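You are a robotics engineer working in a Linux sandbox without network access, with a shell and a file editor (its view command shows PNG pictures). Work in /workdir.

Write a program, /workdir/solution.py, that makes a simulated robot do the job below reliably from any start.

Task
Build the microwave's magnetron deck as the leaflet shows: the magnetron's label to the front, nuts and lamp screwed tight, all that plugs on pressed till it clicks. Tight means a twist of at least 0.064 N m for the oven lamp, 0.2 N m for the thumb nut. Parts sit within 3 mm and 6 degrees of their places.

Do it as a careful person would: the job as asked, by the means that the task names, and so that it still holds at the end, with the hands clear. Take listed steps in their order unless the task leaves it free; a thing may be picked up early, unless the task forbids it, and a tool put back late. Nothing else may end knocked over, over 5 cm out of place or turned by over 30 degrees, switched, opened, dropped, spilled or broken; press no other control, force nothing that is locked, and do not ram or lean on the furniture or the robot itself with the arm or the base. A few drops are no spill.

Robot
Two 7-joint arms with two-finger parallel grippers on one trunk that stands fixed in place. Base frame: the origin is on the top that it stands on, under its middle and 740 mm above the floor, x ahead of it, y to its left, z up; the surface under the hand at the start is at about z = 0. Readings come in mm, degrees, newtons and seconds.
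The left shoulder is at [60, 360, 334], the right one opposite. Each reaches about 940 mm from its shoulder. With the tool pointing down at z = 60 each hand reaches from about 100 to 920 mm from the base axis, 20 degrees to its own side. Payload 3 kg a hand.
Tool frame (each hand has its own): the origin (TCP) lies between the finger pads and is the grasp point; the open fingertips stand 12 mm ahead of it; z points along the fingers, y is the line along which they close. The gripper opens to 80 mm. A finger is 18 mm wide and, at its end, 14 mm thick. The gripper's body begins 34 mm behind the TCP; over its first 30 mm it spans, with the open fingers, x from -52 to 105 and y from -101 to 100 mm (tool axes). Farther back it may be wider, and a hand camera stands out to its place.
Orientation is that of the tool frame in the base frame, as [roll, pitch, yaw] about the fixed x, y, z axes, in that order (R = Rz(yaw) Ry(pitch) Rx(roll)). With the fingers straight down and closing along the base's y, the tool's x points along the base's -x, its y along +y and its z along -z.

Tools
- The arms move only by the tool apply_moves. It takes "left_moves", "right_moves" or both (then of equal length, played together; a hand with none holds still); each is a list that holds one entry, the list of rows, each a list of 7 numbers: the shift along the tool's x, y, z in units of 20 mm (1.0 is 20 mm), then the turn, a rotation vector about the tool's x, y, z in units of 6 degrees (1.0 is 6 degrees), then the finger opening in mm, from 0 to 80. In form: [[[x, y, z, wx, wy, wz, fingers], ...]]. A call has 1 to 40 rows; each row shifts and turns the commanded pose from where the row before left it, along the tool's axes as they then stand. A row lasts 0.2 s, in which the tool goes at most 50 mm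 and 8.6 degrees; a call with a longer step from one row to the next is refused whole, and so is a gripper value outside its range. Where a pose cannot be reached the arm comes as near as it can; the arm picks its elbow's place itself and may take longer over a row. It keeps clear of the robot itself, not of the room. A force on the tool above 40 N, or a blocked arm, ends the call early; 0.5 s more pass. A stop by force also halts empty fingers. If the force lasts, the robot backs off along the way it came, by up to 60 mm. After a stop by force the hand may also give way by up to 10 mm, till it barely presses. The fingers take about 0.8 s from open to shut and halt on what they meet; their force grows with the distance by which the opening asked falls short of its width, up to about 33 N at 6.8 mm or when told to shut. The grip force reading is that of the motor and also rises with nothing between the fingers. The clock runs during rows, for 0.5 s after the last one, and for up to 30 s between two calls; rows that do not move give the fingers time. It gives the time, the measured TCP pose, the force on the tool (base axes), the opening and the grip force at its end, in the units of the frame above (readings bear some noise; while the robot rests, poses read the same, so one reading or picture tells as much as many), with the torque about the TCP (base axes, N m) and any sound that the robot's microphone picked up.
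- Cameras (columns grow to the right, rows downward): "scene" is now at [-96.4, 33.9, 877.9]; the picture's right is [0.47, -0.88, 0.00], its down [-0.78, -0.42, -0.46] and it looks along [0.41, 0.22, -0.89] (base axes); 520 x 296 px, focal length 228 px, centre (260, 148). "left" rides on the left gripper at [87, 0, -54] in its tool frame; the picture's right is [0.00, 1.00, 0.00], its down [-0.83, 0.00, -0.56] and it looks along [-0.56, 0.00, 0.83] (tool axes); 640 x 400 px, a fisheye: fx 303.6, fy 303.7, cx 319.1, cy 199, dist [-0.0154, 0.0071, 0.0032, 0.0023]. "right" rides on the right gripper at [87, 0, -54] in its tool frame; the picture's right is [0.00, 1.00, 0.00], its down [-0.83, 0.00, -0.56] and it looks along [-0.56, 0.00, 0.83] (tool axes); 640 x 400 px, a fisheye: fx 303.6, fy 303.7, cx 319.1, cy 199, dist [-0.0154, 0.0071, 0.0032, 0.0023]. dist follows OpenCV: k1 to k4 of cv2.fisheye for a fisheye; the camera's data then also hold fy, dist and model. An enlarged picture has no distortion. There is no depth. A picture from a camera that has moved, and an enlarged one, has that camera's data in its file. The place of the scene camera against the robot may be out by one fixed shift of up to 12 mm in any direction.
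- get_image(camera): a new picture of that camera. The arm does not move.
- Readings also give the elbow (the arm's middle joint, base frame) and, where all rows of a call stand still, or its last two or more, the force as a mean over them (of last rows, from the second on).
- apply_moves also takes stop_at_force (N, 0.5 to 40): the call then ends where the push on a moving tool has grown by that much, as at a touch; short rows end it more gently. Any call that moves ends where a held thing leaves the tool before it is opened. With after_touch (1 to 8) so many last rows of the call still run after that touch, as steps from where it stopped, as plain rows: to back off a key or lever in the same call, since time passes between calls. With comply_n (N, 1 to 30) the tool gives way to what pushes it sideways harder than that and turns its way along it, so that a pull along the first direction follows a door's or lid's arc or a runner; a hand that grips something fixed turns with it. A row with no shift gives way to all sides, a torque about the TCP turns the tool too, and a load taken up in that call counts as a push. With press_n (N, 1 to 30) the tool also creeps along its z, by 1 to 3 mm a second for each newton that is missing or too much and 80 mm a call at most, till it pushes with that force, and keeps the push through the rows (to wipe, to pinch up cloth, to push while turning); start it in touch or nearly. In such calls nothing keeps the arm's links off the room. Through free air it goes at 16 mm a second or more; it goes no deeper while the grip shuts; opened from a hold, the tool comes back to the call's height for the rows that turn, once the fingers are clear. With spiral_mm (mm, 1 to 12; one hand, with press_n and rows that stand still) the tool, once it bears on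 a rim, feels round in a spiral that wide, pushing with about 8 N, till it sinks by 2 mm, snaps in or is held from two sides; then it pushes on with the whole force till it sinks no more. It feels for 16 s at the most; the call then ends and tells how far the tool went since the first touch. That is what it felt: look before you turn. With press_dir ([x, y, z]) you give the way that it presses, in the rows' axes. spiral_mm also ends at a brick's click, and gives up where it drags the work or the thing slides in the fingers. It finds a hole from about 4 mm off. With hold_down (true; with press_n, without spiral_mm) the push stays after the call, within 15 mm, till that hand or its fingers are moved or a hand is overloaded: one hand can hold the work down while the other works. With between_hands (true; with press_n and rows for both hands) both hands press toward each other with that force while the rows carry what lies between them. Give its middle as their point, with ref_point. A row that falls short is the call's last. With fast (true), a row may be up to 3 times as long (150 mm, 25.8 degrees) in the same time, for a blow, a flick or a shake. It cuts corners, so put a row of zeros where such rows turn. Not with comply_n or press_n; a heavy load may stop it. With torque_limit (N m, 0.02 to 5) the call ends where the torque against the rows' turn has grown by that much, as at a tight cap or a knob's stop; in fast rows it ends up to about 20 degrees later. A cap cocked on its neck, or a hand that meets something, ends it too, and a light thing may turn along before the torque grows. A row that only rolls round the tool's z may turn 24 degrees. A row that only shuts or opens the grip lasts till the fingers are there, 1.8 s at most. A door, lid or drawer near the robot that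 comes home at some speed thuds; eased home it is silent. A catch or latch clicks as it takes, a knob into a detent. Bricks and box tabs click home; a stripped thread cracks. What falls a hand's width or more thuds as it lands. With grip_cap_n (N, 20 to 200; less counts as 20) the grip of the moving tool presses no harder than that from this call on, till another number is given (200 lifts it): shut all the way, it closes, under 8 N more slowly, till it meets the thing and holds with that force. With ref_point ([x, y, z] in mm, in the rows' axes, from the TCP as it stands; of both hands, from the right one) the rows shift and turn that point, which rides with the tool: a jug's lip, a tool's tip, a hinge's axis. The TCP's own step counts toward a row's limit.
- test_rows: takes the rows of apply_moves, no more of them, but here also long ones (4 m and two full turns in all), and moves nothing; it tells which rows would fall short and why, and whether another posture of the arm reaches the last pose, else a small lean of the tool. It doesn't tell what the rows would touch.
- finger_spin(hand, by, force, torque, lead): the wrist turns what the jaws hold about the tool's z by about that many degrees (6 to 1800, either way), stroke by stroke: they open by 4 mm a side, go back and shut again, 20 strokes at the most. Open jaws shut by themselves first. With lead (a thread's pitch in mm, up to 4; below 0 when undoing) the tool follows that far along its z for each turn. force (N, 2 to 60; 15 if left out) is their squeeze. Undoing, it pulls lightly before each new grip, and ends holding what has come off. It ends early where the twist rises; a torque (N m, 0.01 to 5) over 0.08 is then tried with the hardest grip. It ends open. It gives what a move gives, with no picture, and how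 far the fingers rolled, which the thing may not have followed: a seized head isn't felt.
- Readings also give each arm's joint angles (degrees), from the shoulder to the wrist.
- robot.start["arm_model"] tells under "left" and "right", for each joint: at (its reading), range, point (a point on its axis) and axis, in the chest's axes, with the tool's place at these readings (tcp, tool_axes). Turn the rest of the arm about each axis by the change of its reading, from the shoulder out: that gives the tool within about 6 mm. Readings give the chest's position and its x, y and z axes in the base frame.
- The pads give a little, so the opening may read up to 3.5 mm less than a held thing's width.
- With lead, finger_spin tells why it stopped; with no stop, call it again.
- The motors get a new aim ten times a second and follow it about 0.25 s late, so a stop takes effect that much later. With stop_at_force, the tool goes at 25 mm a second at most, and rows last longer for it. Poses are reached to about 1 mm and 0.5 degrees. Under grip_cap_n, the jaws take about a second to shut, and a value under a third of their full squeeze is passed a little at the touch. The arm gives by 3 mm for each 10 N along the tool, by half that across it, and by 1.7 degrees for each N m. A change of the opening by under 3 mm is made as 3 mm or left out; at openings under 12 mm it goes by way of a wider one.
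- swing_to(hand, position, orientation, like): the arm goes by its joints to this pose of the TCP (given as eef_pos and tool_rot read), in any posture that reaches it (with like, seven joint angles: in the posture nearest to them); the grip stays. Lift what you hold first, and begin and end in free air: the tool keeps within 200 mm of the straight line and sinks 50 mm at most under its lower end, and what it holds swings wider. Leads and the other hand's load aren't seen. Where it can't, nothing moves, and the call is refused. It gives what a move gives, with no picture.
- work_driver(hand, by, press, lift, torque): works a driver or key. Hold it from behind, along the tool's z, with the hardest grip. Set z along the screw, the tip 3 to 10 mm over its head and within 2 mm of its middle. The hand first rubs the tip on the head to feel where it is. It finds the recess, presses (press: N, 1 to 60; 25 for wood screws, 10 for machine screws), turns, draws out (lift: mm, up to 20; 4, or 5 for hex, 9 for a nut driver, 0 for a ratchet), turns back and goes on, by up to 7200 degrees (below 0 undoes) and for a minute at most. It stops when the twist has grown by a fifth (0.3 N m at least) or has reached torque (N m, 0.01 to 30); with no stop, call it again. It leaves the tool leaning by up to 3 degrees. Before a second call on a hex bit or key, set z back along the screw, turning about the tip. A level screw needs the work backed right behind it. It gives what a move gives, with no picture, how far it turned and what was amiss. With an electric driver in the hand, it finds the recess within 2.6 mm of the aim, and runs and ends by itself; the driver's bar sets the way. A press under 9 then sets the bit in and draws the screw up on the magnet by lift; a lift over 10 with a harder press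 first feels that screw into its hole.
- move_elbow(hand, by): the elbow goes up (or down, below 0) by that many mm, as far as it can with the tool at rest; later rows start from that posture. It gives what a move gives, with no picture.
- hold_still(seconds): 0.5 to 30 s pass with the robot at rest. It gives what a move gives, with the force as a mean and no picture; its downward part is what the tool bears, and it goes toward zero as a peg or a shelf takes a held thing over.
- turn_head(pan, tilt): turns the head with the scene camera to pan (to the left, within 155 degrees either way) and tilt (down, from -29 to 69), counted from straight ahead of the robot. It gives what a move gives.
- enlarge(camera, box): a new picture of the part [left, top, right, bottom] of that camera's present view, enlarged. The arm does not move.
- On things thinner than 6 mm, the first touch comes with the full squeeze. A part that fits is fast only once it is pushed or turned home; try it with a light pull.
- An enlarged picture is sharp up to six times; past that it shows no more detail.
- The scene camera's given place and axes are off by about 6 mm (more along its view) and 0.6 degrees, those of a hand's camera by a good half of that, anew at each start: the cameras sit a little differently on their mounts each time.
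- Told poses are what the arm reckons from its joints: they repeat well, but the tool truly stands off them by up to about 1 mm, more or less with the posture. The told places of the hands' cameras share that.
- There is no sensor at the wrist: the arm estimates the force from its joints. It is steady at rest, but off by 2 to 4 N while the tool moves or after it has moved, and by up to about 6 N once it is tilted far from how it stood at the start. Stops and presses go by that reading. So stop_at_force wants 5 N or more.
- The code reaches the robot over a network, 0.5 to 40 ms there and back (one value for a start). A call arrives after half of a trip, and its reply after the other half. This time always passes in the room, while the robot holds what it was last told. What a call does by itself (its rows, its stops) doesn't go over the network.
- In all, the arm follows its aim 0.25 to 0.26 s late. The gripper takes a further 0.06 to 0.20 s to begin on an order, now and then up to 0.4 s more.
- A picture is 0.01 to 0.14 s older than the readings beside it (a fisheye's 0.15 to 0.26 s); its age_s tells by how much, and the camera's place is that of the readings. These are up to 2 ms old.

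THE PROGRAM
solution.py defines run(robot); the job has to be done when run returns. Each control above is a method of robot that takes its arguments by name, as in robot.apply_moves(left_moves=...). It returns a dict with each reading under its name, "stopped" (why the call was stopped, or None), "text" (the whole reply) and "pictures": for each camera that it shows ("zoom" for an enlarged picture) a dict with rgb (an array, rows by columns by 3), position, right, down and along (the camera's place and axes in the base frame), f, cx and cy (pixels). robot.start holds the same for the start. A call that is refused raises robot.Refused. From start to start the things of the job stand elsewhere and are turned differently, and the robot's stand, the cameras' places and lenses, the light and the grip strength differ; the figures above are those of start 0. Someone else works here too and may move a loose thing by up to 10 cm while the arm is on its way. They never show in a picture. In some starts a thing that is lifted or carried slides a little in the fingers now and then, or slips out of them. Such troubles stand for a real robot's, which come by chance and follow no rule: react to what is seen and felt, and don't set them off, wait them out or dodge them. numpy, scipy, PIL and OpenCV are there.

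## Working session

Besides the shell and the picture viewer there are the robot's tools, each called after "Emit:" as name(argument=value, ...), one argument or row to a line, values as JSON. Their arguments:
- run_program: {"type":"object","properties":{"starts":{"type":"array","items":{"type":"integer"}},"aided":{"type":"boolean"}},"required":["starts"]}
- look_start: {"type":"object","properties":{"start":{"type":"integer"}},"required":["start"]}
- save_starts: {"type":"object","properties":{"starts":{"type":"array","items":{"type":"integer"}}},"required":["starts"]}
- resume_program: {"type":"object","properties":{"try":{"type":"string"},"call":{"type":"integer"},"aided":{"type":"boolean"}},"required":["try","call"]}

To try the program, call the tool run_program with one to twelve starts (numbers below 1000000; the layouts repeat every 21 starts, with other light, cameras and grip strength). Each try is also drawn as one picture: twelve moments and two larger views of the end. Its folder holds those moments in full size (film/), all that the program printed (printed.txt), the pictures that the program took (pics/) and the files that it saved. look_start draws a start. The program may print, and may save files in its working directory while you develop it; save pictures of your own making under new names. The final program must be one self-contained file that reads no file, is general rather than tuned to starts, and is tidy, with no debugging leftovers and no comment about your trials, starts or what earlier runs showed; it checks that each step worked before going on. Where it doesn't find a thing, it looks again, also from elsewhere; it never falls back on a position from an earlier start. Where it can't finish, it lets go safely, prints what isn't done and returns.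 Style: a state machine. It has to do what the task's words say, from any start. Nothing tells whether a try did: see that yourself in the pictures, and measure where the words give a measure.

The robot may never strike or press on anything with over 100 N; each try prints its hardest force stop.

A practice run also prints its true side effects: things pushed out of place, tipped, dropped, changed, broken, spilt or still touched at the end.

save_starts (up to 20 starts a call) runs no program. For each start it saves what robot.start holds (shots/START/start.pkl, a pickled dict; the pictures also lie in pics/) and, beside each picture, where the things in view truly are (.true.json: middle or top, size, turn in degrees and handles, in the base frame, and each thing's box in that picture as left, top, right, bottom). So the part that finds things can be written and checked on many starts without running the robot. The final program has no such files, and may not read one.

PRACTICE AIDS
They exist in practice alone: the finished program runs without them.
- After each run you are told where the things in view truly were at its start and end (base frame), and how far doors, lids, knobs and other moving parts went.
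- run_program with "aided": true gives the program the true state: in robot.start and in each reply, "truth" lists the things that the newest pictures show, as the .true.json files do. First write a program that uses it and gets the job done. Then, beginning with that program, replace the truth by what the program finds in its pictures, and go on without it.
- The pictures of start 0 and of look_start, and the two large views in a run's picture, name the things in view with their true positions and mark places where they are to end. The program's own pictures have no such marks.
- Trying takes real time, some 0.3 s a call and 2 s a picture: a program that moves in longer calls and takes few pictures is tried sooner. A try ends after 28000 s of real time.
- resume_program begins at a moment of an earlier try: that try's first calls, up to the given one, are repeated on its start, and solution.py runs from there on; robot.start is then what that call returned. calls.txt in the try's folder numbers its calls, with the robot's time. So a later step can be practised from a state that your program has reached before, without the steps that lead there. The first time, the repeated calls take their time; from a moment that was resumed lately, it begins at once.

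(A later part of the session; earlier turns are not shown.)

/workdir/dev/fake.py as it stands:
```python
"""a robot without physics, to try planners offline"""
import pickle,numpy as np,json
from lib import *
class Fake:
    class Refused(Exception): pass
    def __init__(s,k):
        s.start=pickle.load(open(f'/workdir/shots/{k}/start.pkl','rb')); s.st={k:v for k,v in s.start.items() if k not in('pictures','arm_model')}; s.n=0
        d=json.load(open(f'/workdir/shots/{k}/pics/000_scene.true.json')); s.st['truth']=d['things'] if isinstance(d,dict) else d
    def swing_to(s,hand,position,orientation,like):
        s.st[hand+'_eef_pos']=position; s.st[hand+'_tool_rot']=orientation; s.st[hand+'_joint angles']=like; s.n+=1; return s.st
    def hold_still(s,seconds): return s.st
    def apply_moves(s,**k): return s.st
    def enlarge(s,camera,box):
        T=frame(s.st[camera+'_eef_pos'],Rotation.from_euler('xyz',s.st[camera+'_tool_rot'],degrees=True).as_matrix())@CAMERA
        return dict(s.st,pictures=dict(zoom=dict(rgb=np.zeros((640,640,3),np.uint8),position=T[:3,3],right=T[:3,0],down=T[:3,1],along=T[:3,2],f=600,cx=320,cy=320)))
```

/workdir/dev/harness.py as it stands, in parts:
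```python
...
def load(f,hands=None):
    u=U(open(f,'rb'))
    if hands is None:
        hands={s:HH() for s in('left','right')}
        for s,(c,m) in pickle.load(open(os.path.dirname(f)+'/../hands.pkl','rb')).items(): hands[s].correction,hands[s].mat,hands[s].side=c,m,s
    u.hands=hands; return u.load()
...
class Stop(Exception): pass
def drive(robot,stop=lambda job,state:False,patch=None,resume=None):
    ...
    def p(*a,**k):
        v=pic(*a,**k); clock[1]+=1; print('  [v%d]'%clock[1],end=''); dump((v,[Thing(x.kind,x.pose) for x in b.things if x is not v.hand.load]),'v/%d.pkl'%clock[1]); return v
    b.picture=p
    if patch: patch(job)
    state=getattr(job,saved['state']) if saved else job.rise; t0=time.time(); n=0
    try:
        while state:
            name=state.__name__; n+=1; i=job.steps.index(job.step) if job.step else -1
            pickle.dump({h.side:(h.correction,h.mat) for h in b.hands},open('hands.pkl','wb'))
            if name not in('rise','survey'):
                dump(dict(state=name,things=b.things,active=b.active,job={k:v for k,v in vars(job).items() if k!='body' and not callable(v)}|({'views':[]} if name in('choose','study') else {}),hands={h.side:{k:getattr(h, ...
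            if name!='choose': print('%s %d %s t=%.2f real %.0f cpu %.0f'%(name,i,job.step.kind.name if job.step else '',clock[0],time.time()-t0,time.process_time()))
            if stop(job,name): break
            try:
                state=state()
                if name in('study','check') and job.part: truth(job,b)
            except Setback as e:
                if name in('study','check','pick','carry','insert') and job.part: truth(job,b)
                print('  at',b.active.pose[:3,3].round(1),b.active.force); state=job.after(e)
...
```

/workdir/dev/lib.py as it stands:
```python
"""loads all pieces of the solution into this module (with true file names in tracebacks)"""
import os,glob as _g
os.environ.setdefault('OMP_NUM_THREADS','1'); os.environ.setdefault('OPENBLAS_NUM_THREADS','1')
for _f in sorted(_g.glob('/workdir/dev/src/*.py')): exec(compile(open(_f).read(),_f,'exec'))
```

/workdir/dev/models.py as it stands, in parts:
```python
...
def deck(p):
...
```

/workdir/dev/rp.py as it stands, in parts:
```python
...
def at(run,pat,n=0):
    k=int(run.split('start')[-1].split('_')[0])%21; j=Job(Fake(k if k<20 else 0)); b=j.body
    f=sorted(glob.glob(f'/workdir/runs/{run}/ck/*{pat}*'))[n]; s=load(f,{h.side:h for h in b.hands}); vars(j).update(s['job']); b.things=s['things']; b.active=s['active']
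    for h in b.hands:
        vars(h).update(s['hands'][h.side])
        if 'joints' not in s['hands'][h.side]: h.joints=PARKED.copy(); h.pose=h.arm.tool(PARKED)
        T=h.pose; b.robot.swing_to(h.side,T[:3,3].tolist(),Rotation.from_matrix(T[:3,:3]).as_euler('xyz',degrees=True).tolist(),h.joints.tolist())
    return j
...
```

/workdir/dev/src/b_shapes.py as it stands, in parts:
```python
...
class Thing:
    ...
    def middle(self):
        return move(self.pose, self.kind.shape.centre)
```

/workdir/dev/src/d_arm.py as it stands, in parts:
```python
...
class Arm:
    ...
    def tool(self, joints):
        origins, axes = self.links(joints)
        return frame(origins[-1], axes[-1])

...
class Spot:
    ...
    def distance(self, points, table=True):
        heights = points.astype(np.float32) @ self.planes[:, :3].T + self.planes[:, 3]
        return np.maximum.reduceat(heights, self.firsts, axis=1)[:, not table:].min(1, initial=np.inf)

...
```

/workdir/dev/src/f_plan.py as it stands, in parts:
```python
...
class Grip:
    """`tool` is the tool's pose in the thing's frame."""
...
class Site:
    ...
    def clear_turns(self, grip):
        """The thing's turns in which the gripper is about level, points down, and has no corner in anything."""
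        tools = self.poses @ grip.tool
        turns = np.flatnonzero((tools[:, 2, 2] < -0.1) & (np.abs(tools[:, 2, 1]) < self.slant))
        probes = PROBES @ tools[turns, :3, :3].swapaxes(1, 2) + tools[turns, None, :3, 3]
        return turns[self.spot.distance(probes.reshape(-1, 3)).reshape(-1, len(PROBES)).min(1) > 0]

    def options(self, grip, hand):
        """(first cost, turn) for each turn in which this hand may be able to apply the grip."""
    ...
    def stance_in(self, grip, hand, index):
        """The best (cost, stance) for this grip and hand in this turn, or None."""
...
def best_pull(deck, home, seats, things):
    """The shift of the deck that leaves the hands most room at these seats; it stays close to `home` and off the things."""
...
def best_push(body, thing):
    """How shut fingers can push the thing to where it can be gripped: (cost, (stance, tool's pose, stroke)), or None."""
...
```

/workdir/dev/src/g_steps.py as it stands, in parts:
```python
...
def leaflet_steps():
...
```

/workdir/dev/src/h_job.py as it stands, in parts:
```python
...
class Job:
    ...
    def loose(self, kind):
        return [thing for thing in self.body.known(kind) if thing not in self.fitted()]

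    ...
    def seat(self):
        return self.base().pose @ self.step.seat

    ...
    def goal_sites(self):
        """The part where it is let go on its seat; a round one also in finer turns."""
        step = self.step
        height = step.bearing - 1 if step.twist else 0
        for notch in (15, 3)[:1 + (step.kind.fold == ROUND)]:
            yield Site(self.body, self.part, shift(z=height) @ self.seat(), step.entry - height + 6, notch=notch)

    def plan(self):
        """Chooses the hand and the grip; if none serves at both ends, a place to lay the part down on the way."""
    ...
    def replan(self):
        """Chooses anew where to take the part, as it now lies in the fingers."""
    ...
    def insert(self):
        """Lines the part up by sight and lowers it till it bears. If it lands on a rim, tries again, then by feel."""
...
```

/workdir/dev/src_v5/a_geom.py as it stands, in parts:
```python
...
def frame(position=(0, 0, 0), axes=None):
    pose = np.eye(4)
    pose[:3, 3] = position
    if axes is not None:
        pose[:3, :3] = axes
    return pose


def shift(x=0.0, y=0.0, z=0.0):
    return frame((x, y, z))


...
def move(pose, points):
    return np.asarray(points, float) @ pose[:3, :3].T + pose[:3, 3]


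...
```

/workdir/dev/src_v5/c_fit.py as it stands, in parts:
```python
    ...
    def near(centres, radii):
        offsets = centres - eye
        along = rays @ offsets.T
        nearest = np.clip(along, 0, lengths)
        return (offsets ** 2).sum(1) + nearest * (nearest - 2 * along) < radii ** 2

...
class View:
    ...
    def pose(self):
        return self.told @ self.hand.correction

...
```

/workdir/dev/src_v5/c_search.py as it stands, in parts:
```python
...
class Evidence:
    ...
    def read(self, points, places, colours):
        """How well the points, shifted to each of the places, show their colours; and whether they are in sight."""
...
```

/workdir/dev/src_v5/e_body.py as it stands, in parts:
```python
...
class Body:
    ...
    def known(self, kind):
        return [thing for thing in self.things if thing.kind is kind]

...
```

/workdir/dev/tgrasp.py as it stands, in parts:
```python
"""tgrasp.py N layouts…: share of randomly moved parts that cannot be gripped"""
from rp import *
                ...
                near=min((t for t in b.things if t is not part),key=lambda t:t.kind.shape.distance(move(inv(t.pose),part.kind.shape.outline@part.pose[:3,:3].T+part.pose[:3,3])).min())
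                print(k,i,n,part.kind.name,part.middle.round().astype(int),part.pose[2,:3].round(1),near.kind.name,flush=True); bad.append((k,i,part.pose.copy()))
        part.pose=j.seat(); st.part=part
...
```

```bash
cd /workdir/dev; grep -nE '^plan 17|plan [0-9]+\.[0-9]' ../runs/026_start23/log.txt | tail -22 | head -8; cat > /tmp/t1.py <<'EOF'
import sys; sys.path.insert(0,'/workdir/dev')
from rp import *
def go(run,pat,n=0,sb=None,lee=None):
    j=at(run,pat,n); t=time.time(); j.stroke=None
    if sb is not None: j.setbacks=sb
    if lee is not None:
        for h in j.body.hands: h.arm.leeway=lee
    try: s=j.plan(); print(run,pat,s.__name__,j.stroke, j.goal.at[:3,3].round(), j.goal.hand.side, j.target[:3,2:4].T.round(2) if s.__name__=='nudge' else j.grip.tool[:3,3].round(1),'%.0fs'%(time.time()-t))
    except Setback as e: print(run,pat,'SB',e,'%.0fs'%(time.time()-t))
    return j
go('026_start38','182_plan',sb=1,lee=5)
go('026_start32','028_plan',sb=0,lee=0)
go('026_start32','028_plan',sb=1,lee=0)
go('026_start32','028_plan',sb=1,lee=5)
EOF
timeout 550 python3 /tmp/t1.py
```

```text
464:plan 17 lamp t=2439.20 real 3875 cpu 303
465:  plan 7.0 left lean -58 width 25 direct False open 39 39 way 2 2
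474:plan 17 lamp t=2523.50 real 3980 cpu 338
475:  plan 5.9 left lean -68 width 25 direct False open 39 39 way 2 2
484:plan 17 lamp t=2597.90 real 4060 cpu 372
485:  plan 5.5 left lean -51 width 25 direct False open 39 39 way 2 2
494:plan 17 lamp t=2672.60 real 4150 cpu 409
495:  plan 5.2 left lean -51 width 25 direct False open 39 39 way 2 2
  plan 29.8 left lean 120 width 49.7 direct False open 64 64 way 2 2
026_start38 182_plan pick None [ 299. -271.   16.] left [ 0.  14.7  9.5] 5s
  plan 23.9 left lean 150 width 19 direct True open 33 33 way 2 2
026_start32 028_plan pick None [364. -28.  24.] left [12.   0.  -3.5] 6s
  plan 23.9 left lean 150 width 19 direct True open 33 33 way 2 2
026_start32 028_plan pick None [364. -28.  24.] left [12.   0.  -3.5] 5s
  plan 15.8 left lean -24 width 19 direct True open 33 33 way 2 2
026_start32 028_plan pick None [364. -28.  12.] left [-11.   0.  16.] 5s
```

```bash
cd /workdir/dev; python3 - <<'EOF'
s=open('tgrasp.py').read()
s=s.replace("print(k,i,n,part.kind.name,part.middle.round().astype(int),part.pose[2,:3].round(1),near.kind.name,flush=True)","t1=time.time(); p=best_push(b,part); print(k,i,n,part.kind.name,part.middle.round().astype(int),part.pose[2,:3].round(1),near.kind.name,'push',p and (p[1][2].round()[:2],p[1][1][2,2:4].round(1)),'%.0fs'%(time.time()-t1),flush=True)")
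open('tgrasp.py','w').write(s)
EOF
cat > /tmp/t2.py <<'EOF'
exec(open('/tmp/t1.py').read().split("go('026")[0])
j=go('026_start23','plan_2439.20'); print(j.goal.at.round(2))
j=at('026_start30','replan',0)
try: print(j.replan().__name__, j.direct)
except Setback as e: print(e)
EOF
(timeout 560 python3 tgrasp.py 3 38 24 > /tmp/g1.txt 2>&1 &) ; timeout 200 python3 /tmp/t2.py; timeout 360 python3 tgrasp.py 3 36 > /tmp/g2.txt 2>&1; cat /tmp/g1.txt /tmp/g2.txt
```

```text
  plan 16.1 left lean 58 width 25 direct False open 39 39 way 2 2
026_start23 plan_2439.20 pick None [475. 373.   6.] left [ 6.8  0.  41.2] 45s
[[  0.87  -0.5    0.02 475.35]
 [  0.5    0.87   0.   373.17]
 [ -0.02   0.     1.     6.48]
 [  0.     0.     0.     1.  ]]
there is no way to put the gasket down
38 9 2 lid [483 312  11] [-0.  0. -1.] lamp tray push None 2s
38 17 2 lamp [576 501  12] [-1.   0.   0.2] leaflet push (array([ 8., 45.]), array([-0.8, 18.3])) 0s
24 2 2 gasket [501 303   2] [0. 0. 1.] lamp tray push None 1s
24 4 1 motor [144  38  27] [-1.  0.  0.] mast push (array([  8., -45.]), array([-1. , 16.6])) 4s
24 14 2 fuse [549  29   5] [0. 0. 1.] leaflet push None 2s
24 14 3 fuse [411  -8   5] [0. 0. 1.] deck push (array([-46.,   0.]), array([-1. , 19.7])) 3s
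24 16 1 boot [673 -48   9] [0. 0. 1.] wall push None 4s
7 of 144 80s
36 2 1 gasket [495 197   2] [0. 0. 1.] lamp tray push None 0s
36 2 2 gasket [495 197   2] [0. 0. 1.] lamp tray push None 0s
36 2 3 gasket [506 196   2] [0. 0. 1.] leaflet push None 0s
36 3 3 magnetron [261 365  43] [-1.  0.  0.] deck push None 1s
36 4 2 motor [ 166 -185   27] [-1.  0.  0.] nut tray push (array([-76.,   0.]), array([-1., 14.])) 12s
36 4 3 motor [ 180 -204   27] [1. 0. 0.] nut tray push None 12s
36 14 2 fuse [523 -80   5] [0. 0. 1.] fuse tray push (array([  9., -50.]), array([-1. , 16.8])) 3s
36 14 3 fuse [ 410 -123    5] [0. 0. 1.] fuse tray push None 11s
36 15 1 capacitor [ 637 -148   16] [ 0. -1.  0.] leaflet push None 11s
9 of 72 91s
```

```bash
cd /workdir/dev; awk '/^plan 2/{f=1} f' ../runs/026_start30/log.txt | cut -c1-200 | head -24; ls ../runs/026_start30/ck | grep replan | head -3; cat > /tmp/t2.py <<'EOF'
exec(open('/tmp/t1.py').read().split("go('026")[0])
for n in (0,1,3):
    j=at('026_start30','replan',n); h=j.hand; print(h.arm.leeway,j.misses,inv(h.hold).round(2)[:3], j.grip.tool.round(2)[:3], h.opening)
    for g in j.goal_sites():
      for back in (0,1.5,3):
        grip=Grip(inv(h.hold)@shift(z=-back),h.opening+1,0)
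        o=g.options(grip,h); f=[i for _,i in o if g.fit(grip,i)]
        print(back,len(g.clear_turns(grip)),len(o),len(f),sum(bool(g.stance_in(grip,h,i)) for i in f[:20]))
EOF
timeout 200 python3 /tmp/t2.py
```

```text
plan 2 gasket t=318.80 real 517 cpu 60
  plan 10.9 left lean 0 width 41.5 direct True open 56 56 way 2 3
pick 2 gasket t=318.80 real 542 cpu 72
  [v39]  part 0.70 share 1.00 [-0.  -0.2 -0.9] [0.9 0.3]
  [v40]  part 0.74 share 0.91 [-0.1  0.  -0.2] [0.2 0. ]
  gripped 39.6 of 41.5 [1.  0.6]
carry 2 gasket t=343.60 real 575 cpu 72
  REFUSED swing_to swing_to was refused: it found no way there; nothing moved [-120.   30.  104.  168.  -59.   35.   25.] from [-88.  20.  80. 153. -46.  39.  28.] [367. 357. 120.] [435. 381. 106.]
  [v41]  in hand 0.61 (0.61, next 0.18) [-0.8  0.2 -0.8] [ 2.7 -0.3 -0.1]  base 0.54 0.51 w217 [ 0.6 -0.1  1. ] [0.13 0.1  0.08]
insert 2 gasket t=360.30 real 619 cpu 73
  [v42]  in hand 0.55 (0.55, next 0.39) [ 0.5 -0.   0. ] [ 0.1  0.  -0. ]  base 0.52 0.50 w236 [ 0.6 -0.1  0.9] [0.14 0.11 0.09]
  TRUE [337. 358.  47.] yaw -105.0 tilt 1 mine [ 0.8  0.5 -0.1] 
  at [337.1 358.4  56.9] [-0.4  0.9  0.3]
SETBACK left hand would fall short: row 1 (row 1: joint 1, 4 at its end (1 is at the shoulder); short by 4.0 mm and 1.0 degrees; another posture of the arm reaches the last pose)
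recover 2 gasket t=361.30 real 626 cpu 74
replan 2 gasket t=362.70 real 628 cpu 74
  at [337.1 358.4  56.9] [-0.3  0.9  0.3]
SETBACK there is no way to put the gasket down
recover 2 gasket t=362.70 real 629 cpu 75
replan 2 gasket t=362.70 real 629 cpu 75
  at [337.1 358.4  56.9] [-0.3  0.9  0.3]
SETBACK there is no way to put the gasket down
recover 2 gasket t=362.70 real 631 cpu 76
replan 2 gasket t=362.70 real 631 cpu 76
034_replan_362.70.pkl
036_replan_362.70.pkl
038_replan_362.70.pkl
0.0 1 [[-1.    0.    0.   -0.73]
 [ 0.    1.    0.05 -0.15]
 [-0.    0.05 -1.   12.02]] [[-1.   0.   0.   0. ]
 [ 0.   1.   0.   0. ]
 [ 0.   0.  -1.  13.7]] 80.1
0 24 24 0 0
1.5 24 24 0 0
3 24 24 0 0
0 120 120 0 0
1.5 120 120 0 0
3 120 120 0 0
0.0 2 [[-1.    0.    0.   -0.73]
 [ 0.    1.    0.05 -0.15]
 [-0.    0.05 -1.   12.02]] [[-1.    0.    0.   -0.73]
 [ 0.    1.    0.05 -0.15]
 [-0.    0.05 -1.   12.02]] 80.1
0 24 24 0 0
1.5 24 24 0 0
3 24 24 0 0
0 120 120 0 0
1.5 120 120 0 0
3 120 120 0 0
0.0 4 [[-1.    0.    0.   -0.73]
 [ 0.    1.    0.05 -0.15]
 [-0.    0.05 -1.   12.02]] [[-1.    0.    0.   -0.73]
 [ 0.    1.    0.05 -0.15]
 [-0.    0.05 -1.   12.02]] 80.1
0 24 24 0 0
1.5 24 24 0 0
3 24 24 0 0
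0 120 120 0 0
1.5 120 120 0 0
3 120 120 0 0
```

```bash
cd /workdir/dev; sed -i "s/'trail','joints','pose')} for h/'trail','joints','pose','opening')} for h/" harness.py; cat > /tmp/t2.py <<'EOF'
exec(open('/tmp/t1.py').read().split("go('026")[0])
j=at('026_start30','replan',0); j.hand.opening=39.6; j.body.back_out=lambda h:0
try: print(j.replan().__name__, j.direct, j.grip.tool[:3,3], j.goal.joints.round(), j.hand.joints)
except Setback as e: print(e)
import pickle,collections
for k,f in ((38,'/tmp/bad38.pkl'),(36,'/tmp/bad36.pkl')):
    print([(k,i,p[:3,3].round()) for k,i,p in pickle.load(open(f,'rb'))])
EOF
timeout 200 python3 /tmp/t2.py
cat > tpush.py <<'EOF'
"""tpush.py badfile…: why no push"""
from rp import *
import pickle,collections,lib
for f in sys.argv[1:]:
  for k,i,T in pickle.load(open(f,'rb')):
    g=sorted(glob.glob(f'/workdir/runs/*_start{k}/ck/003_*'))[-1]; j=at(g.split('/')[3],'003_'); b=j.body; j.steps=leaflet_steps(); deck=b.known(DECK)[0]
    deck.pose=frame(best_pull(deck,deck.middle,[(-110,-75,0),(-190,-50,0)],[t for t in b.things if t.kind in PARTS or t.kind in TRAYS]))@deck.pose
    for h in b.hands: h.arm.leeway=5
    for st in j.steps[:i+1]:
        j.step=st
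        if not j.loose(st.kind): j.part=Thing(st.kind,j.seat()); b.things.append(j.part); st.part=j.part; continue
        j.part=part=min(j.loose(st.kind),key=lambda p:np.linalg.norm(p.middle-j.seat()[:3,3])); part.pose=j.seat(); st.part=part
    part.pose=T; C=collections.Counter(); bg=lib.best_grip
    def spy(sites,*a):
        r=bg(sites,*a); C[(sites[0].kind.name,bool(r))]+=1; return r
    lib.best_grip=spy; t=time.time(); p=best_push(b,part); lib.best_grip=bg
    ds=sorted((round(t.kind.shape.distance(move(inv(t.pose)@T,part.kind.shape.wires)).min()),t.kind.name) for t in b.things if t is not part)[:3]
    print(k,i,part.kind.name,part.middle.round(),T[2,:3].round(1),ds,dict(C),p and p[1][2].round(),'%.0fs'%(time.time()-t),flush=True)
EOF
timeout 300 python3 tpush.py /tmp/bad38.pkl /tmp/bad36.pkl
```

```text
carry True [-0.74053609 -0.29860427 15.0198082 ] [-118.   32.  104.  168.  -63.   39.   44.] [-161.4   -3.8  152.3  173.8  -41.7    2.    17.5]
[(38, 9, array([483., 312.,  23.])), (38, 17, array([550., 496.,   6.])), (24, 2, array([501., 303.,   0.])), (24, 4, array([133.,  62.,  27.])), (24, 14, array([549.,  29.,   5.])), (24, 14, array([411.,  -8.,   5.])), (24, 16, array([673., -48.,   0.]))]
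[(36, 2, array([495., 197.,   0.])), (36, 2, array([495., 197.,   0.])), (36, 2, array([506., 196.,   0.])), (36, 3, array([270., 397.,  43.])), (36, 4, array([ 190., -197.,   27.])), (36, 4, array([ 162., -184.,   27.])), (36, 14, array([523., -80.,   5.])), (36, 14, array([ 410., -123.,    5.])), (36, 15, array([ 636., -192.,   16.]))]
38 9 lid [483. 312.  11.] [-0.  0. -1.] [(4, 'lamp tray'), (9, 'leaflet'), (11, 'deck')] {('stud', False): 12} None 2s
38 17 lamp [576. 501.  12.] [-1.   0.   0.2] [(30, 'leaflet'), (36, 'lamp tray'), (117, 'deck')] {('stud', False): 4, ('stud', True): 1, ('lamp', True): 1} [13. 75.  0.] 1s
24 2 gasket [501. 303.   2.] [0. 0. 1.] [(6, 'lamp tray'), (9, 'leaflet'), (44, 'deck')] {('stud', False): 18} None 1s
24 4 motor [144.  38.  27.] [-1.  0.  0.] [(18, 'mast'), (23, 'deck'), (94, 'grommet')] {('stud', False): 11, ('stud', True): 2, ('motor', False): 1, ('motor', True): 1} [  8. -45.   0.] 6s
24 14 fuse [549.  29.   5.] [0. 0. 1.] [(3, 'leaflet'), (18, 'fuse tray'), (59, 'capacitor')] {('stud', False): 28} None 2s
24 14 fuse [411.  -8.   5.] [0. 0. 1.] [(16, 'deck'), (20, 'fuse tray'), (62, 'nut tray')] {('stud', False): 12, ('stud', True): 1, ('fuse', True): 1} [-46.   0.   0.] 4s
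24 16 boot [673. -48.   9.] [0. 0. 1.] [(46, 'wall'), (76, 'leaflet'), (142, 'fuse tray')] {('stud', False): 66, ('stud', True): 2, ('boot', False): 2} None 5s
36 2 gasket [495. 197.   2.] [0. 0. 1.] [(4, 'lamp tray'), (4, 'lid'), (14, 'leaflet')] {} None 0s
36 2 gasket [495. 197.   2.] [0. 0. 1.] [(4, 'lamp tray'), (4, 'lid'), (14, 'leaflet')] {} None 0s
36 2 gasket [506. 196.   2.] [0. 0. 1.] [(3, 'leaflet'), (6, 'lamp tray'), (12, 'lid')] {} None 0s
36 3 magnetron [261. 365.  43.] [-1.  0.  0.] [(2, 'deck'), (3, 'magnetron stand'), (53, 'mast')] {('stud', False): 5, ('stud', True): 1, ('magnetron', False): 1} None 2s
36 4 motor [ 166. -185.   27.] [-1.  0.  0.] [(14, 'nut tray'), (20, 'deck'), (39, 'mast')] {('stud', False): 40, ('stud', True): 5, ('motor', False): 4, ('motor', True): 1} [-76.   0.   0.] 13s
36 4 motor [ 180. -204.   27.] [1. 0. 0.] [(11, 'nut tray'), (27, 'deck'), (39, 'mast')] {('stud', False): 46, ('stud', True): 4, ('motor', False): 4} None 13s
36 14 fuse [523. -80.   5.] [0. 0. 1.] [(8, 'fuse tray'), (10, 'leaflet'), (30, 'boot')] {('stud', False): 15, ('stud', True): 1, ('fuse', True): 1} [  9. -50.   0.] 3s
36 14 fuse [ 410. -123.    5.] [0. 0. 1.] [(3, 'fuse tray'), (12, 'deck'), (53, 'boot')] {('stud', False): 28} None 11s
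36 15 capacitor [ 637. -148.   16.] [ 0. -1.  0.] [(47, 'leaflet'), (71, 'boot'), (76, 'wall')] {('stud', False): 61, ('stud', True): 11, ('capacitor', False): 11} None 12s
```

```bash
cd /workdir; cat > solution.py <<'EOF'
import sys,os; sys.path.insert(0,'/workdir/dev'); import harness
ORD={23:[17],32:[0,1],38:[15,16],24:[13,14],37:[13,2],28:[13,14]}
def run(robot):
    k=int(os.getcwd().split('start')[-1])
    def patch(j):
        j.steps=[j.steps[i] for i in ORD[k]]; plan=j.plan; seen=set()
        def p():
            if k in (24,37,28) and j.step is j.steps[1] and not seen:
                seen.add(1); j.tried=[(harness.Grip(harness.np.eye(4),0,0),None)]*5
            return plan()
        p.__name__='plan'; j.plan=p
    harness.drive(robot,patch=patch)
EOF
```

```text
(no output)
```

Emit:
run_program(
  starts=[23,32,38,24,37,28],
  aided=true,
)

```text
start 23: the program ran to its end; ended at 446 s after 223 calls; force stops 1, the hardest at 40 N; side effects: none; picture: runs/027_start23/film.png
truly, at the start (base frame, mm): magnetron deck middle [261.0, 49.0, 30.0], turned -87.0 degrees; mesh gasket middle [474.0, 173.0, 19.0], turned -90.0 degrees; magnetron middle [281.0, 342.0, 65.0], turned -97.0 degrees; fan motor middle [181.0, -223.0, 27.0], turned 97.0 degrees; air duct middle [303.0, 458.0, 50.0], turned -110.0 degrees; capacitor middle [431.0, -325.0, 45.0], turned -67.0 degrees; rubber grommet middle [483.0, -421.0, 6.0], turned -3.0 degrees; thumb nut middle [359.0, -309.0, 16.0], turned -88.0 degrees; thumb nut middle [342.0, -384.0, 16.0], turned 169.0 degrees; thermal cutout middle [407.0, 88.0, 10.0], turned -55.0 degrees; filter box lid middle [474.0, 248.0, 20.0], turned -90.0 degrees; blower wheel middle [473.0, 508.0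, 14.0], turned -106.0 degrees; cartridge fuse middle [456.0, -100.0, 21.0], turned -86.0 degrees; power relay middle [507.0, -313.0, 14.0], turned -155.0 degrees; terminal boot middle [399.0, 139.0, 10.0], turned -83.0 degrees; oven lamp middle [491.0, 393.0, 20.0], turned -14.0 degrees
truly, at the end (base frame, mm): magnetron deck middle [273.0, 40.0, 30.0], turned -87.0 degrees; mesh gasket middle [473.0, 173.0, 19.0], turned -90.0 degrees; magnetron middle [281.0, 342.0, 65.0], turned -97.0 degrees; fan motor middle [181.0, -223.0, 27.0], turned 97.0 degrees; air duct middle [303.0, 458.0, 50.0], turned -110.0 degrees; capacitor middle [431.0, -325.0, 45.0], turned -67.0 degrees; rubber grommet middle [483.0, -421.0, 6.0], turned -3.0 degrees; thermal cutout middle [407.0, 88.0, 10.0], turned -55.0 degrees; filter box lid middle [474.0, 248.0, 20.0], turned -90.0 degrees; blower wheel middle [473.0, 508.0, 14.0], turned -106.0 degrees; cartridge fuse middle [456.0, -100.0, 21.0], turned -86.0 degrees; power relay middle [507.0, -313.0, 14.0], turned -155.0 degrees; terminal boot middle [399.0, 139.0, 10.0], turned -83.0 degrees; oven lamp middle [215.0, 227.0, 43.0], turned -67.0 degrees

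start 32: the program ran to its end; ended at 336 s after 205 calls; force stops 0; side effects: none; picture: runs/027_start32/film.png
truly, at the start (base frame, mm): magnetron deck middle [269.0, 69.0, 30.0], turned -95.0 degrees; mesh gasket middle [478.0, 170.0, 19.0], turned -90.0 degrees; magnetron middle [319.0, 363.0, 65.0], turned -84.0 degrees; fan motor middle [308.0, -224.0, 27.0], turned -103.0 degrees; air duct middle [411.0, 541.0, 50.0], turned 95.0 degrees; capacitor middle [458.0, -410.0, 16.0], turned 169.0 degrees; thumb nut middle [325.0, -330.0, 16.0], turned -101.0 degrees; thumb nut middle [313.0, -399.0, 16.0], turned -157.0 degrees; thumb nut middle [384.0, -342.0, 16.0], turned -101.0 degrees; thumb nut middle [373.0, -396.0, 16.0], turned -101.0 degrees; thermal cutout middle [646.0, 333.0, 10.0], turned -48.0 degrees; filter box lid middle [478.0, 245.0, 20.0], turned -90.0 degrees; cartridge fuse middle [472.0, -154.0, 21.0], turned -91.0 degrees; power relay middle [558.0, -283.0, 14.0], turned -85.0 degrees; terminal boot middle [483.0, 11.0, 10.0], turned 119.0 degrees; oven lamp middle [478.0, 370.0, 35.0], turned -90.0 degrees
truly, at the end (base frame, mm): magnetron deck middle [303.0, 43.0, 30.0], turned -95.0 degrees; mesh gasket middle [478.0, 170.0, 19.0], turned -90.0 degrees; magnetron middle [319.0, 363.0, 65.0], turned -84.0 degrees; fan motor middle [308.0, -224.0, 27.0], turned -103.0 degrees; air duct middle [411.0, 541.0, 50.0], turned 95.0 degrees; capacitor middle [458.0, -410.0, 16.0], turned 169.0 degrees; rubber grommet middle [365.0, -28.0, 18.0], turned 131.0 degrees; thermal cutout middle [646.0, 333.0, 10.0], turned -48.0 degrees; filter box lid middle [478.0, 245.0, 20.0], turned -90.0 degrees; cartridge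 fuse middle [472.0, -154.0, 21.0], turned -91.0 degrees; power relay middle [558.0, -283.0, 14.0], turned -85.0 degrees; terminal boot middle [483.0, 11.0, 10.0], turned 119.0 degrees; oven lamp middle [478.0, 370.0, 35.0], turned -90.0 degrees

start 38: the program ran to its end; ended at 309 s after 186 calls; force stops 0; side effects: none; picture: runs/027_start38/film.png
truly, at the start (base frame, mm): magnetron deck middle [313.0, 266.0, 30.0], turned -90.0 degrees; mesh gasket middle [478.0, 370.0, 19.0], turned -90.0 degrees; magnetron middle [330.0, 554.0, 65.0], turned -81.0 degrees; fan motor middle [271.0, -29.0, 27.0], turned -91.0 degrees; air duct middle [431.0, 753.0, 50.0], turned 173.0 degrees; capacitor middle [512.0, 1.0, 53.0], turned 25.0 degrees; rubber grommet middle [419.0, -168.0, 6.0], turned 126.0 degrees; thumb nut middle [286.0, -92.0, 16.0], turned 65.0 degrees; thumb nut middle [295.0, -183.0, 16.0], turned 30.0 degrees; thumb nut middle [341.0, -99.0, 16.0], turned -80.0 degrees; thumb nut middle [351.0, -155.0, 16.0], turned -80.0 degrees; thermal cutout middle [588.0, 494.0, 10.0], turned -21.0 degrees; filter box lid middle [472.0, 272.0, 12.0], turned -28.0 degrees; cartridge fuse middle [479.0, 65.0, 21.0], turned -90.0 degrees; power relay middle [142.0, 164.0, 14.0], turned -15.0 degrees; terminal boot middle [420.0, -60.0, 10.0], turned -171.0 degrees
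truly, at the end (base frame, mm): magnetron deck middle [326.0, 231.0, 30.0], turned -93.0 degrees; mesh gasket middle [478.0, 370.0, 19.0], turned -90.0 degrees; magnetron middle [330.0, 554.0, 65.0], turned -81.0 degrees; fan motor middle [271.0, -29.0, 27.0], turned -91.0 degrees; air duct middle [431.0, 753.0, 50.0], turned 173.0 degrees; capacitor middle [379.0, 64.0, 57.0], turned -93.0 degrees; rubber grommet middle [419.0, -168.0, 6.0], turned 126.0 degrees; thumb nut middle [295.0, -183.0, 16.0], turned 30.0 degrees; thumb nut middle [341.0, -99.0, 16.0], turned -80.0 degrees; thumb nut middle [351.0, -155.0, 16.0], turned -80.0 degrees; thermal cutout middle [588.0, 494.0, 10.0], turned -21.0 degrees; filter box lid middle [472.0, 272.0, 12.0], turned -28.0 degrees; cartridge fuse middle [479.0, 65.0, 21.0], turned -90.0 degrees; power relay middle [142.0, 164.0, 14.0], turned -15.0 degrees; terminal boot middle [379.0, 64.0, 102.0], turned -94.0 degrees; oven lamp middle [492.0, 534.0, 20.0], turned 135.0 degrees

start 24: the program ran to its end; ended at 379 s after 234 calls; force stops 0; side effects: none; picture: runs/027_start24/film.png
truly, at the start (base frame, mm): magnetron deck middle [306.0, 274.0, 30.0], turned -91.0 degrees; mesh gasket middle [480.0, 365.0, 19.0], turned -89.0 degrees; magnetron middle [321.0, 594.0, 65.0], turned -100.0 degrees; fan motor middle [119.0, 80.0, 27.0], turned 6.0 degrees; air duct middle [327.0, 767.0, 50.0], turned 160.0 degrees; capacitor middle [495.0, -55.0, 53.0], turned -121.0 degrees; rubber grommet middle [269.0, -253.0, 6.0], turned -25.0 degrees; rubber grommet middle [573.0, -140.0, 6.0], turned 40.0 degrees; thumb nut middle [296.0, -109.0, 16.0], turned -91.0 degrees; thumb nut middle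 [295.0, -165.0, 16.0], turned -91.0 degrees; thumb nut middle [356.0, -110.0, 16.0], turned -91.0 degrees; thumb nut middle [355.0, -166.0, 16.0], turned -91.0 degrees; thermal cutout middle [447.0, 200.0, 10.0], turned 82.0 degrees; filter box lid middle [467.0, 616.0, 17.0], turned 2.0 degrees; cartridge fuse middle [479.0, 65.0, 21.0], turned -90.0 degrees; power relay middle [429.0, -132.0, 14.0], turned -54.0 degrees
truly, at the end (base frame, mm): magnetron deck middle [334.0, 246.0, 30.0], turned -92.0 degrees; mesh gasket middle [480.0, 365.0, 19.0], turned -89.0 degrees; magnetron middle [321.0, 594.0, 65.0], turned -100.0 degrees; fan motor middle [119.0, 80.0, 27.0], turned 6.0 degrees; air duct middle [327.0, 767.0, 50.0], turned 160.0 degrees; capacitor middle [495.0, -55.0, 53.0], turned -121.0 degrees; rubber grommet middle [269.0, -253.0, 6.0], turned -25.0 degrees; rubber grommet middle [573.0, -140.0, 6.0], turned 40.0 degrees; thumb nut middle [296.0, -109.0, 16.0], turned -91.0 degrees; thumb nut middle [295.0, -165.0, 16.0], turned -91.0 degrees; thumb nut middle [356.0, -110.0, 16.0], turned -91.0 degrees; thumb nut middle [355.0, -166.0, 16.0], turned -91.0 degrees; thermal cutout middle [447.0, 200.0, 10.0], turned 82.0 degrees; filter box lid middle [467.0, 616.0, 17.0], turned 2.0 degrees; cartridge fuse middle [261.0, 85.0, 25.0], turned -92.0 degrees; power relay middle [322.0, 81.0, 36.0], turned -93.0 degrees

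start 37: the program ran to its end; ended at 385 s after 225 calls; force stops 1, the hardest at 40 N; side effects: none; picture: runs/027_start37/film.png
truly, at the start (base frame, mm): magnetron deck middle [309.0, 233.0, 30.0], turned -91.0 degrees; mesh gasket middle [478.0, 370.0, 19.0], turned -90.0 degrees; magnetron middle [231.0, 547.0, 59.0], turned -94.0 degrees; fan motor middle [308.0, -30.0, 27.0], turned -90.0 degrees; air duct middle [358.0, 742.0, 50.0], turned -98.0 degrees; capacitor middle [290.0, -258.0, 45.0], turned -62.0 degrees; thumb nut middle [283.0, -162.0, 16.0], turned -86.0 degrees; thumb nut middle [322.0, -107.0, 16.0], turned -61.0 degrees; thumb nut middle [343.0, -157.0, 16.0], turned -86.0 degrees; thermal cutout middle [497.0, 275.0, 10.0], turned -124.0 degrees; filter box lid middle [489.0, 699.0, 12.0], turned 173.0 degrees; blower wheel middle [242.0, 731.0, 14.0], turned -116.0 degrees; cartridge fuse middle [472.0, 85.0, 21.0], turned -88.0 degrees; power relay middle [420.0, -185.0, 14.0], turned -27.0 degrees; terminal boot middle [579.0, -165.0, 10.0], turned 132.0 degrees; oven lamp middle [478.0, 570.0, 35.0], turned -90.0 degrees
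truly, at the end (base frame, mm): magnetron deck middle [338.0, 217.0, 30.0], turned -91.0 degrees; mesh gasket middle [340.0, 327.0, 38.0], turned -120.0 degrees; magnetron middle [231.0, 547.0, 59.0], turned -94.0 degrees; fan motor middle [308.0, -30.0, 27.0], turned -90.0 degrees; air duct middle [358.0, 742.0, 50.0], turned -98.0 degrees; capacitor middle [290.0, -258.0, 45.0], turned -62.0 degrees; thumb nut middle [278.0, -106.0, 16.0], turned -86.0 degrees; thumb nut middle [283.0, -162.0, 16.0], turned -86.0 degrees; thumb nut middle [322.0, -107.0, 16.0], turned -61.0 degrees; thumb nut middle [343.0, -157.0, 16.0], turned -86.0 degrees; thermal cutout middle [497.0, 275.0, 10.0], turned -124.0 degrees; filter box lid middle [489.0, 699.0, 12.0], turned 173.0 degrees; blower wheel middle [242.0, 731.0, 14.0], turned -116.0 degrees; cartridge fuse middle [472.0, 85.0, 21.0], turned -88.0 degrees; power relay middle [331.0, 52.0, 36.0], turned 89.0 degrees; terminal boot middle [579.0, -165.0, 10.0], turned 132.0 degrees

start 28: the program ran to its end; ended at 417 s after 267 calls; force stops 1, the hardest at 40 N; side effects: none; picture: runs/027_start28/film.png
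truly, at the start (base frame, mm): magnetron deck middle [253.0, 54.0, 30.0], turned -97.0 degrees; mesh gasket middle [447.0, 191.0, 19.0], turned -92.0 degrees; magnetron middle [288.0, 368.0, 65.0], turned -82.0 degrees; fan motor middle [308.0, -230.0, 27.0], turned -90.0 degrees; air duct middle [416.0, 573.0, 50.0], turned -124.0 degrees; capacitor middle [444.0, -268.0, 53.0], turned -157.0 degrees; rubber grommet middle [153.0, -271.0, 6.0], turned -84.0 degrees; thumb nut middle [254.0, -344.0, 16.0], turned -99.0 degrees; thumb nut middle [226.0, -407.0, 16.0], turned 100.0 degrees; thumb nut middle [313.0, -354.0, 16.0], turned -99.0 degrees; thumb nut middle [304.0, -409.0, 16.0], turned -99.0 degrees; thermal cutout middle [441.0, 289.0, 18.0], turned -176.0 degrees; filter box lid middle [520.0, 345.0, 16.0], turned -125.0 degrees; blower wheel middle [216.0, 482.0, 14.0], turned -30.0 degrees; cartridge fuse middle [457.0, -117.0, 21.0], turned -83.0 degrees; power relay middle [422.0, 61.0, 14.0], turned 175.0 degrees
truly, at the end (base frame, mm): magnetron deck middle [262.0, 46.0, 30.0], turned -97.0 degrees; mesh gasket middle [447.0, 191.0, 19.0], turned -92.0 degrees; magnetron middle [288.0, 368.0, 65.0], turned -82.0 degrees; fan motor middle [308.0, -230.0, 27.0], turned -90.0 degrees; air duct middle [416.0, 573.0, 50.0], turned -124.0 degrees; capacitor middle [429.0, -272.0, 53.0], turned -140.0 degrees; rubber grommet middle [153.0, -271.0, 6.0], turned -84.0 degrees; thumb nut middle [254.0, -344.0, 16.0], turned -99.0 degrees; thumb nut middle [226.0, -407.0, 16.0], turned 100.0 degrees; thumb nut middle [313.0, -354.0, 16.0], turned -99.0 degrees; thumb nut middle [304.0, -409.0, 16.0], turned -99.0 degrees; thermal cutout middle [441.0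, 289.0, 18.0], turned -176.0 degrees; filter box lid middle [520.0, 345.0, 16.0], turned -125.0 degrees; blower wheel middle [216.0, 482.0, 14.0], turned -30.0 degrees; cartridge fuse middle [176.0, -111.0, 25.0], turned 83.0 degrees; power relay middle [238.0, -118.0, 36.0], turned -96.0 degrees
```

```bash
cd /workdir/runs; for k in 23 32 38 24 37 28; do echo "== $k"; grep -E 'plan [0-9]+\.[0-9]|down to|straight|spiral|pressed|SETB|push|Trace|Error|built|Not done|  stud|  pull' 027_start$k/log.txt | sed -e 's/\[v[0-9]*\]//g' -e 's/off \[.*down/down/' | cut -c1-130; done; grep -B1 -A1 'force' 027_start23/texts.txt | grep -i 'stopped' | cut -c1-250 | head
```

```text
== 23
  pull [ 29. -21.   0.] [260.  50.  29.]
  stud right 0 5.9 [ 12.3 -10.   -0.2] [ 2. -3.  1.]
  pull [ 0. -0.  0.] [272.  40.  29.]
      study 0.64 [2.3 2.9] [492. 393.  20.] [-0.99 -0.1  -0.04]
  plan 9.5 left lean 58 width 25 direct True open 39 39 way 2 2
  down to 9.5 [-0.9 -4.   3. ]
The magnetron deck is built.
== 32
  pull [ 34. -24.   0.] [268.  69.  29.]
  stud right 0 6.0 [ 26.7 -20.1  -1.3] [-20.  11.   1.] [ 35.  -25.3  -1.7] [-18.   9.  -5.] [ 35.  -25.3  -1.7] [-6. -0. -4.]
  pull [ 0. -0.  0.] [301.  43.  29.]
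      study 0.76 [0.6 0.7] [ 120. -131.    6.] [-0. -0.  1.]
  plan 6.6 left lean 0 width 19 direct True open 33 33 way 2 2
  down to 0.1 [0.5 0.2 0.3]
      study 0.72 [0.7 0.3] [ 155. -273.    6.] [-0.  0.  1.]
  plan 24.9 left lean 150 width 19 direct True open 33 33 way 2 2
  down to 30.4 [-0.6  0.3 -0.3]
  straight to 23.3 [ 0.4  0.7 23.3] [2.2 1.2 2.1]
  down to 24.9 [-1.6  0.8  0.6]
  straight to 23.3 [ 0.3 -0.  23.3] [-4.7  3.9 13.6]
  down to 22.7 [-2.6  0.   0.9]
  straight to 20.0 [ 0.8  0.8 20. ] [-3.7  4.9 11.6]
  spiral to 1.0 [0.6 2.2 1.2] [-2.6 -0.9  1.5]
The magnetron deck is built.
== 38
  pull [ 18. -38.   0.] [312. 266.  29.]
  stud right 0 5.8 [ 10.2 -31.1   0.6] [-8. 19.  0.] [ 14.3 -37.3   0.5] [-15.  20.   1.] [ 14.4 -37.2   0.4] [-16.  -2.   8.]
  pull [ 0. -0.  0.] [326. 231.  29.]
      study 0.48 [1.3 0.3] [511.   1.  52.] [-0. -0.  1.]
  plan 1.6 left lean 0 width 31.5 direct True open 46 46 way 2 2
  down to 0.8 [-0.7  0.1  5.8]
      study 0.73 [1.1 0.3] [419. -60.   8.] [-0.  0.  1.]
  plan 5.2 right lean 0 width 20 direct True open 34 34 way 2 2
  down to 8.9 [1.5 0.3 0.6]
  straight to 1.1 [0.5 1.2 1.1] [-1.  -0.8 12.1]
  pressed to 0.1 [-2.6 -2.9 19.6] True
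The magnetron deck is built.
== 24
  pull [ 30. -30.   0.] [306. 274.  30.]
  stud right 0 5.8 [ 18.3 -22.9   0.3] [-17.  13.  -1.] [ 28.7 -29.8  -0.3] [-20.  11.  -1.] [ 28.7 -29.7  -0.3] [-14.  -4.   3.]
  pull [ 0. -0.  0.] [334. 245.  29.]
      study 0.75 [1.2 0.6] [ 430. -132.   14.] [-0.01 -1.   -0.  ]
  plan 16.5 left lean 58 width 30 direct True open 44 44 way 2 2
SETBACK the part slipped out of the fingers
      study 0.43 [ 73.3 108.2] [381.   3.  13.] [ 0.04 -1.   -0.03]
  plan 13.0 left lean -45 width 30 direct True open 44 44 way 2 2
SETBACK the relay is not where it was
      study 0.76 [  7.8 120.1] [373.   6.  15.] [-1. -0. -0.]
  plan 10.6 right lean 68 width 28 direct True open 42 42 way 2 2
  down to 9.2 [ 1.3  0.3 -0.2]
  straight to 6.2 [0.7 0.2 6.2] [ 2.8 -1.7  9.1]
  down to 7.3 [ 1.3 -0.7  1.6]
  straight to 5.1 [ 0.3 -0.6  5.1] [ 1.5 -3.3 12.4]
  pressed to 1.3 [-0.1 -5.1 21.5] True
      study 0.71 [1.4 0.3] [478.  65.  22.] [-0.   -0.06  1.  ]
  plan 7.6 right lean 0 width 10 direct True open 24 24 way 2 2
  down to 1.9 [ 0.4  0.6 -2.3]
  pressed to -0.0 [-4.  -5.6 20.4] True
The magnetron deck is built.
== 37
  pull [ 29. -16.   0.] [310. 232.  30.]
  stud right 0 5.9 [ 15. -10.   0.] [-0.  2.  2.]
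  pull [14. -5.  0.] [325. 222.  30.]
  stud right 0 5.9 [ 2.3 -0.6 -0.3] [-26.   3.   5.] [14.2 -5.5 -0.7] [-26.   6.   1.] [14.2 -5.5 -0.7] [-10.   5.   1.]
  pull [ 0. -0.  0.] [340. 217.  30.]
      study 0.73 [0.9 0.9] [ 421. -186.   14.] [-0. -1.  0.]
  plan 14.5 right lean 58 width 30 direct True open 44 44 way 2 2
  down to 5.6 [-2.1  6.6  1.9]
  straight to 4.1 [-0. -0.  4.] [-2.6  3.2  9.9]
  pressed to -0.5 [-3.1  0.4 17.5] True
      study 0.69 [0.5 0.1] [478. 370.  19.] [ 0. -0.  1.]
  plan 10.7 left lean 0 width 41.5 direct True open 56 56 way 2 4
  down to -0.0 [1.  1.6 3.4]
The magnetron deck is built.
== 28
  pull [ 32. -27.   0.] [252.  55.  30.]
  stud right 0 5.8 [ 9.2 -8.1 -0.6] [-0.  0.  1.]
  pull [ 0. -0.  0.] [262.  47.  29.]
      study 0.71 [1.4 0.6] [423.  61.  14.] [-0.01 -1.    0.  ]
  plan 12.4 right lean -51 width 30 direct True open 44 44 way 2 2
  down to 9.1 [0.4 1.6 1. ]
  straight to 9.1 [ 0.1 -0.6  9. ] [-1.7  0.9 11.8]
  down to 8.8 [0.  2.  0.7]
  straight to 8.8 [0.5 0.2 8.8] [-2.3  0.6 15.2]
  down to 9.1 [-0.6  0.9  1.4]
  straight to 9.0 [0.3 0.1 9. ] [-3.7 -0.3 15.4]
  spiral to 5.0 [-3.1 -0.5  5.1] [-0.6  2.5  0. ]
  pressed to 2.5 [-2.1  2.5 18.6] False
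  pressed to -0.6 [ 1.4  2.5 29.5] True
      study 0.67 [1.5 0.6] [ 457. -116.   21.] [0.   0.14 0.99]
  push right [ 480. -116.   27.] [ 0.  0. -1.] [-76.   0.   0.]
  pushed [-71.8  -0.5   2.6] [13. -0.  4.]
      study 0.70 [ 6.3 16.7] [ 395. -123.   21.] [-0.   -0.07  1.  ]
  plan 3.7 left lean 0 width 10 direct True open 24 24 way 2 2
SETBACK the fingers missed the fuse
SETBACK the hand was stopped on its way out
      study 0.69 [0.8 0.4] [ 394. -123.   22.] [0.   0.01 1.  ]
  plan 5.3 left lean 18 width 10 direct True open 24 24 way 2 2
SETBACK the fingers missed the fuse
SETBACK the hand was stopped on its way out
      study 0.68 [1.6 0.3] [ 395. -123.   22.] [-0.    0.01  1.  ]
  plan 5.7 left lean -18 width 10 direct True open 24 24 way 2 2
  down to 2.6 [ 0.6  0.3 -1.9]
  pressed to -0.4 [-3.4  6.5 18.4] True
The magnetron deck is built.
147.20 apply_moves {} | stops so far: 1, the hardest at 40 N / stopped in row 15 (right hand): the force on the tool passed its limit at 40 N (the readings are from after the stop); the commanded pose is now the measured one
221.10 apply_moves {'stop_at_force': 8.0} | stops so far: 1, the hardest at 40 N / stopped in row 10 (left hand): the force on the tool changed by as much as was asked; the commanded pose now lies on the row's line, as far along as the tool got
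```

```bash
cd /workdir/runs; awk '/^study 0/{f=1} /^study 1/{f=0} f' 027_start28/log.txt | cut -c1-200 | sed -e 's/ real [0-9]* cpu [0-9]*//' | grep -vE 'straight|down to' ; cat ../dev/sv.py
```

```text
study 0 relay t=162.10
  [v21]  [v22]  study 0.71 [1.4 0.6] [423.  61.  14.] [-0.01 -1.    0.  ]
  TRUE [422.  61.  14.] yaw 175.0 tilt 90 mine [ 0.7  0.5 -0.1] yaw -5
plan 0 relay t=176.50
  plan 12.4 right lean -51 width 30 direct True open 44 44 way 2 2
pick 0 relay t=176.50
  [v23]  part 0.77 share 1.00 [0.7 0.3 0.1] [0.8 0.1]
  [v24]  part 0.71 share 1.00 [-0.1  0.1  0. ] [0.2 0.2]
  gripped 29.2 of 30.0 [0.5 0.3]
carry 0 relay t=193.20
  [v25]  in hand 0.44 (0.44, next 0.35) [ 0.9 -0.6  0.6] [2.1 1.2 0.9]  base 0.68 0.68 w301 [-0.6  0.2  0.7] [-0.01 -0.02  0.07]
insert 0 relay t=204.60
  [v26]  in hand 0.27 (0.25, next 0.27) [ 2.2 -0.5  1.5] [ -0.4 -20.   -0.4]  base 0.65 0.65 w318 [-0.6  0.2  0.7] [-0.01 -0.03  0.07]
retry 0 relay t=211.60
insert 0 relay t=212.50
  [v27]  in hand 0.66 (0.66, next 0.34) [-0.5 -0.5  0. ] [-0.4  4.4 -0.4]  base 0.64 0.65 w424 [-0.7  0.2  0.5] [-0.02 -0.    0.06]
retry 0 relay t=218.20
insert 0 relay t=219.10
  [v28]  in hand 0.59 (0.59, next 0.46) [0.1 0.2 0.2] [-0.3 -3.4 -0.2]  base 0.65 0.65 w523 [-0.6  0.2  0.6] [-0.01 -0.05  0.07]
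  spiral to 5.0 [-3.1 -0.5  5.1] [-0.6  2.5  0. ]
press 0 relay t=233.50
  pressed to 2.5 [-2.1  2.5 18.6] False
  pressed to -0.6 [ 1.4  2.5 29.5] True
check 0 relay t=240.40
  [v29]  [v30]  check 0.57 share 0.87  base 0.63 0.63 w216 [-0.4  0.2  0.7] [-0.02 -0.06  0.04]
  verdict [0.2 0.3 0.3] [3.  0.6 0.5] True
settle 0 relay t=244.40
"""sv.py RUN [-s size] [-c cols] [-r] N N.. : pictures of a run with the model overlaid (-r raw)"""
import sys,glob
from harness import *
from data import overlay,mont
a=sys.argv[1:]; run=min(glob.glob('/workdir/runs/'+a.pop(0)+'*'),key=len); size,cols,raw=450,4,False; ims=[]
while a:
    x=a.pop(0)
    if x=='-s': size=int(a.pop(0))
    elif x=='-c': cols=int(a.pop(0))
    elif x=='-r': raw=not raw
    else:
        v,things=load(f'{run}/v/{x}.pkl'); things=[t for t in things if t.kind not in(UNKNOWN,WALL,MAST)]
        im=overlay(v,[] if raw else things+v.cover,None,size,others=things); cv2.putText(im,x,(4,16),0,.6,(0,255,255),2); ims.append(im)
mont(ims,min(cols,len(ims)),size=size)
```

```bash
cd /workdir/dev; python3 sv.py 027_start28 -s 440 -c 4 25 26 27 28 -r 25 26 27 28
```

```text
(no output)
```

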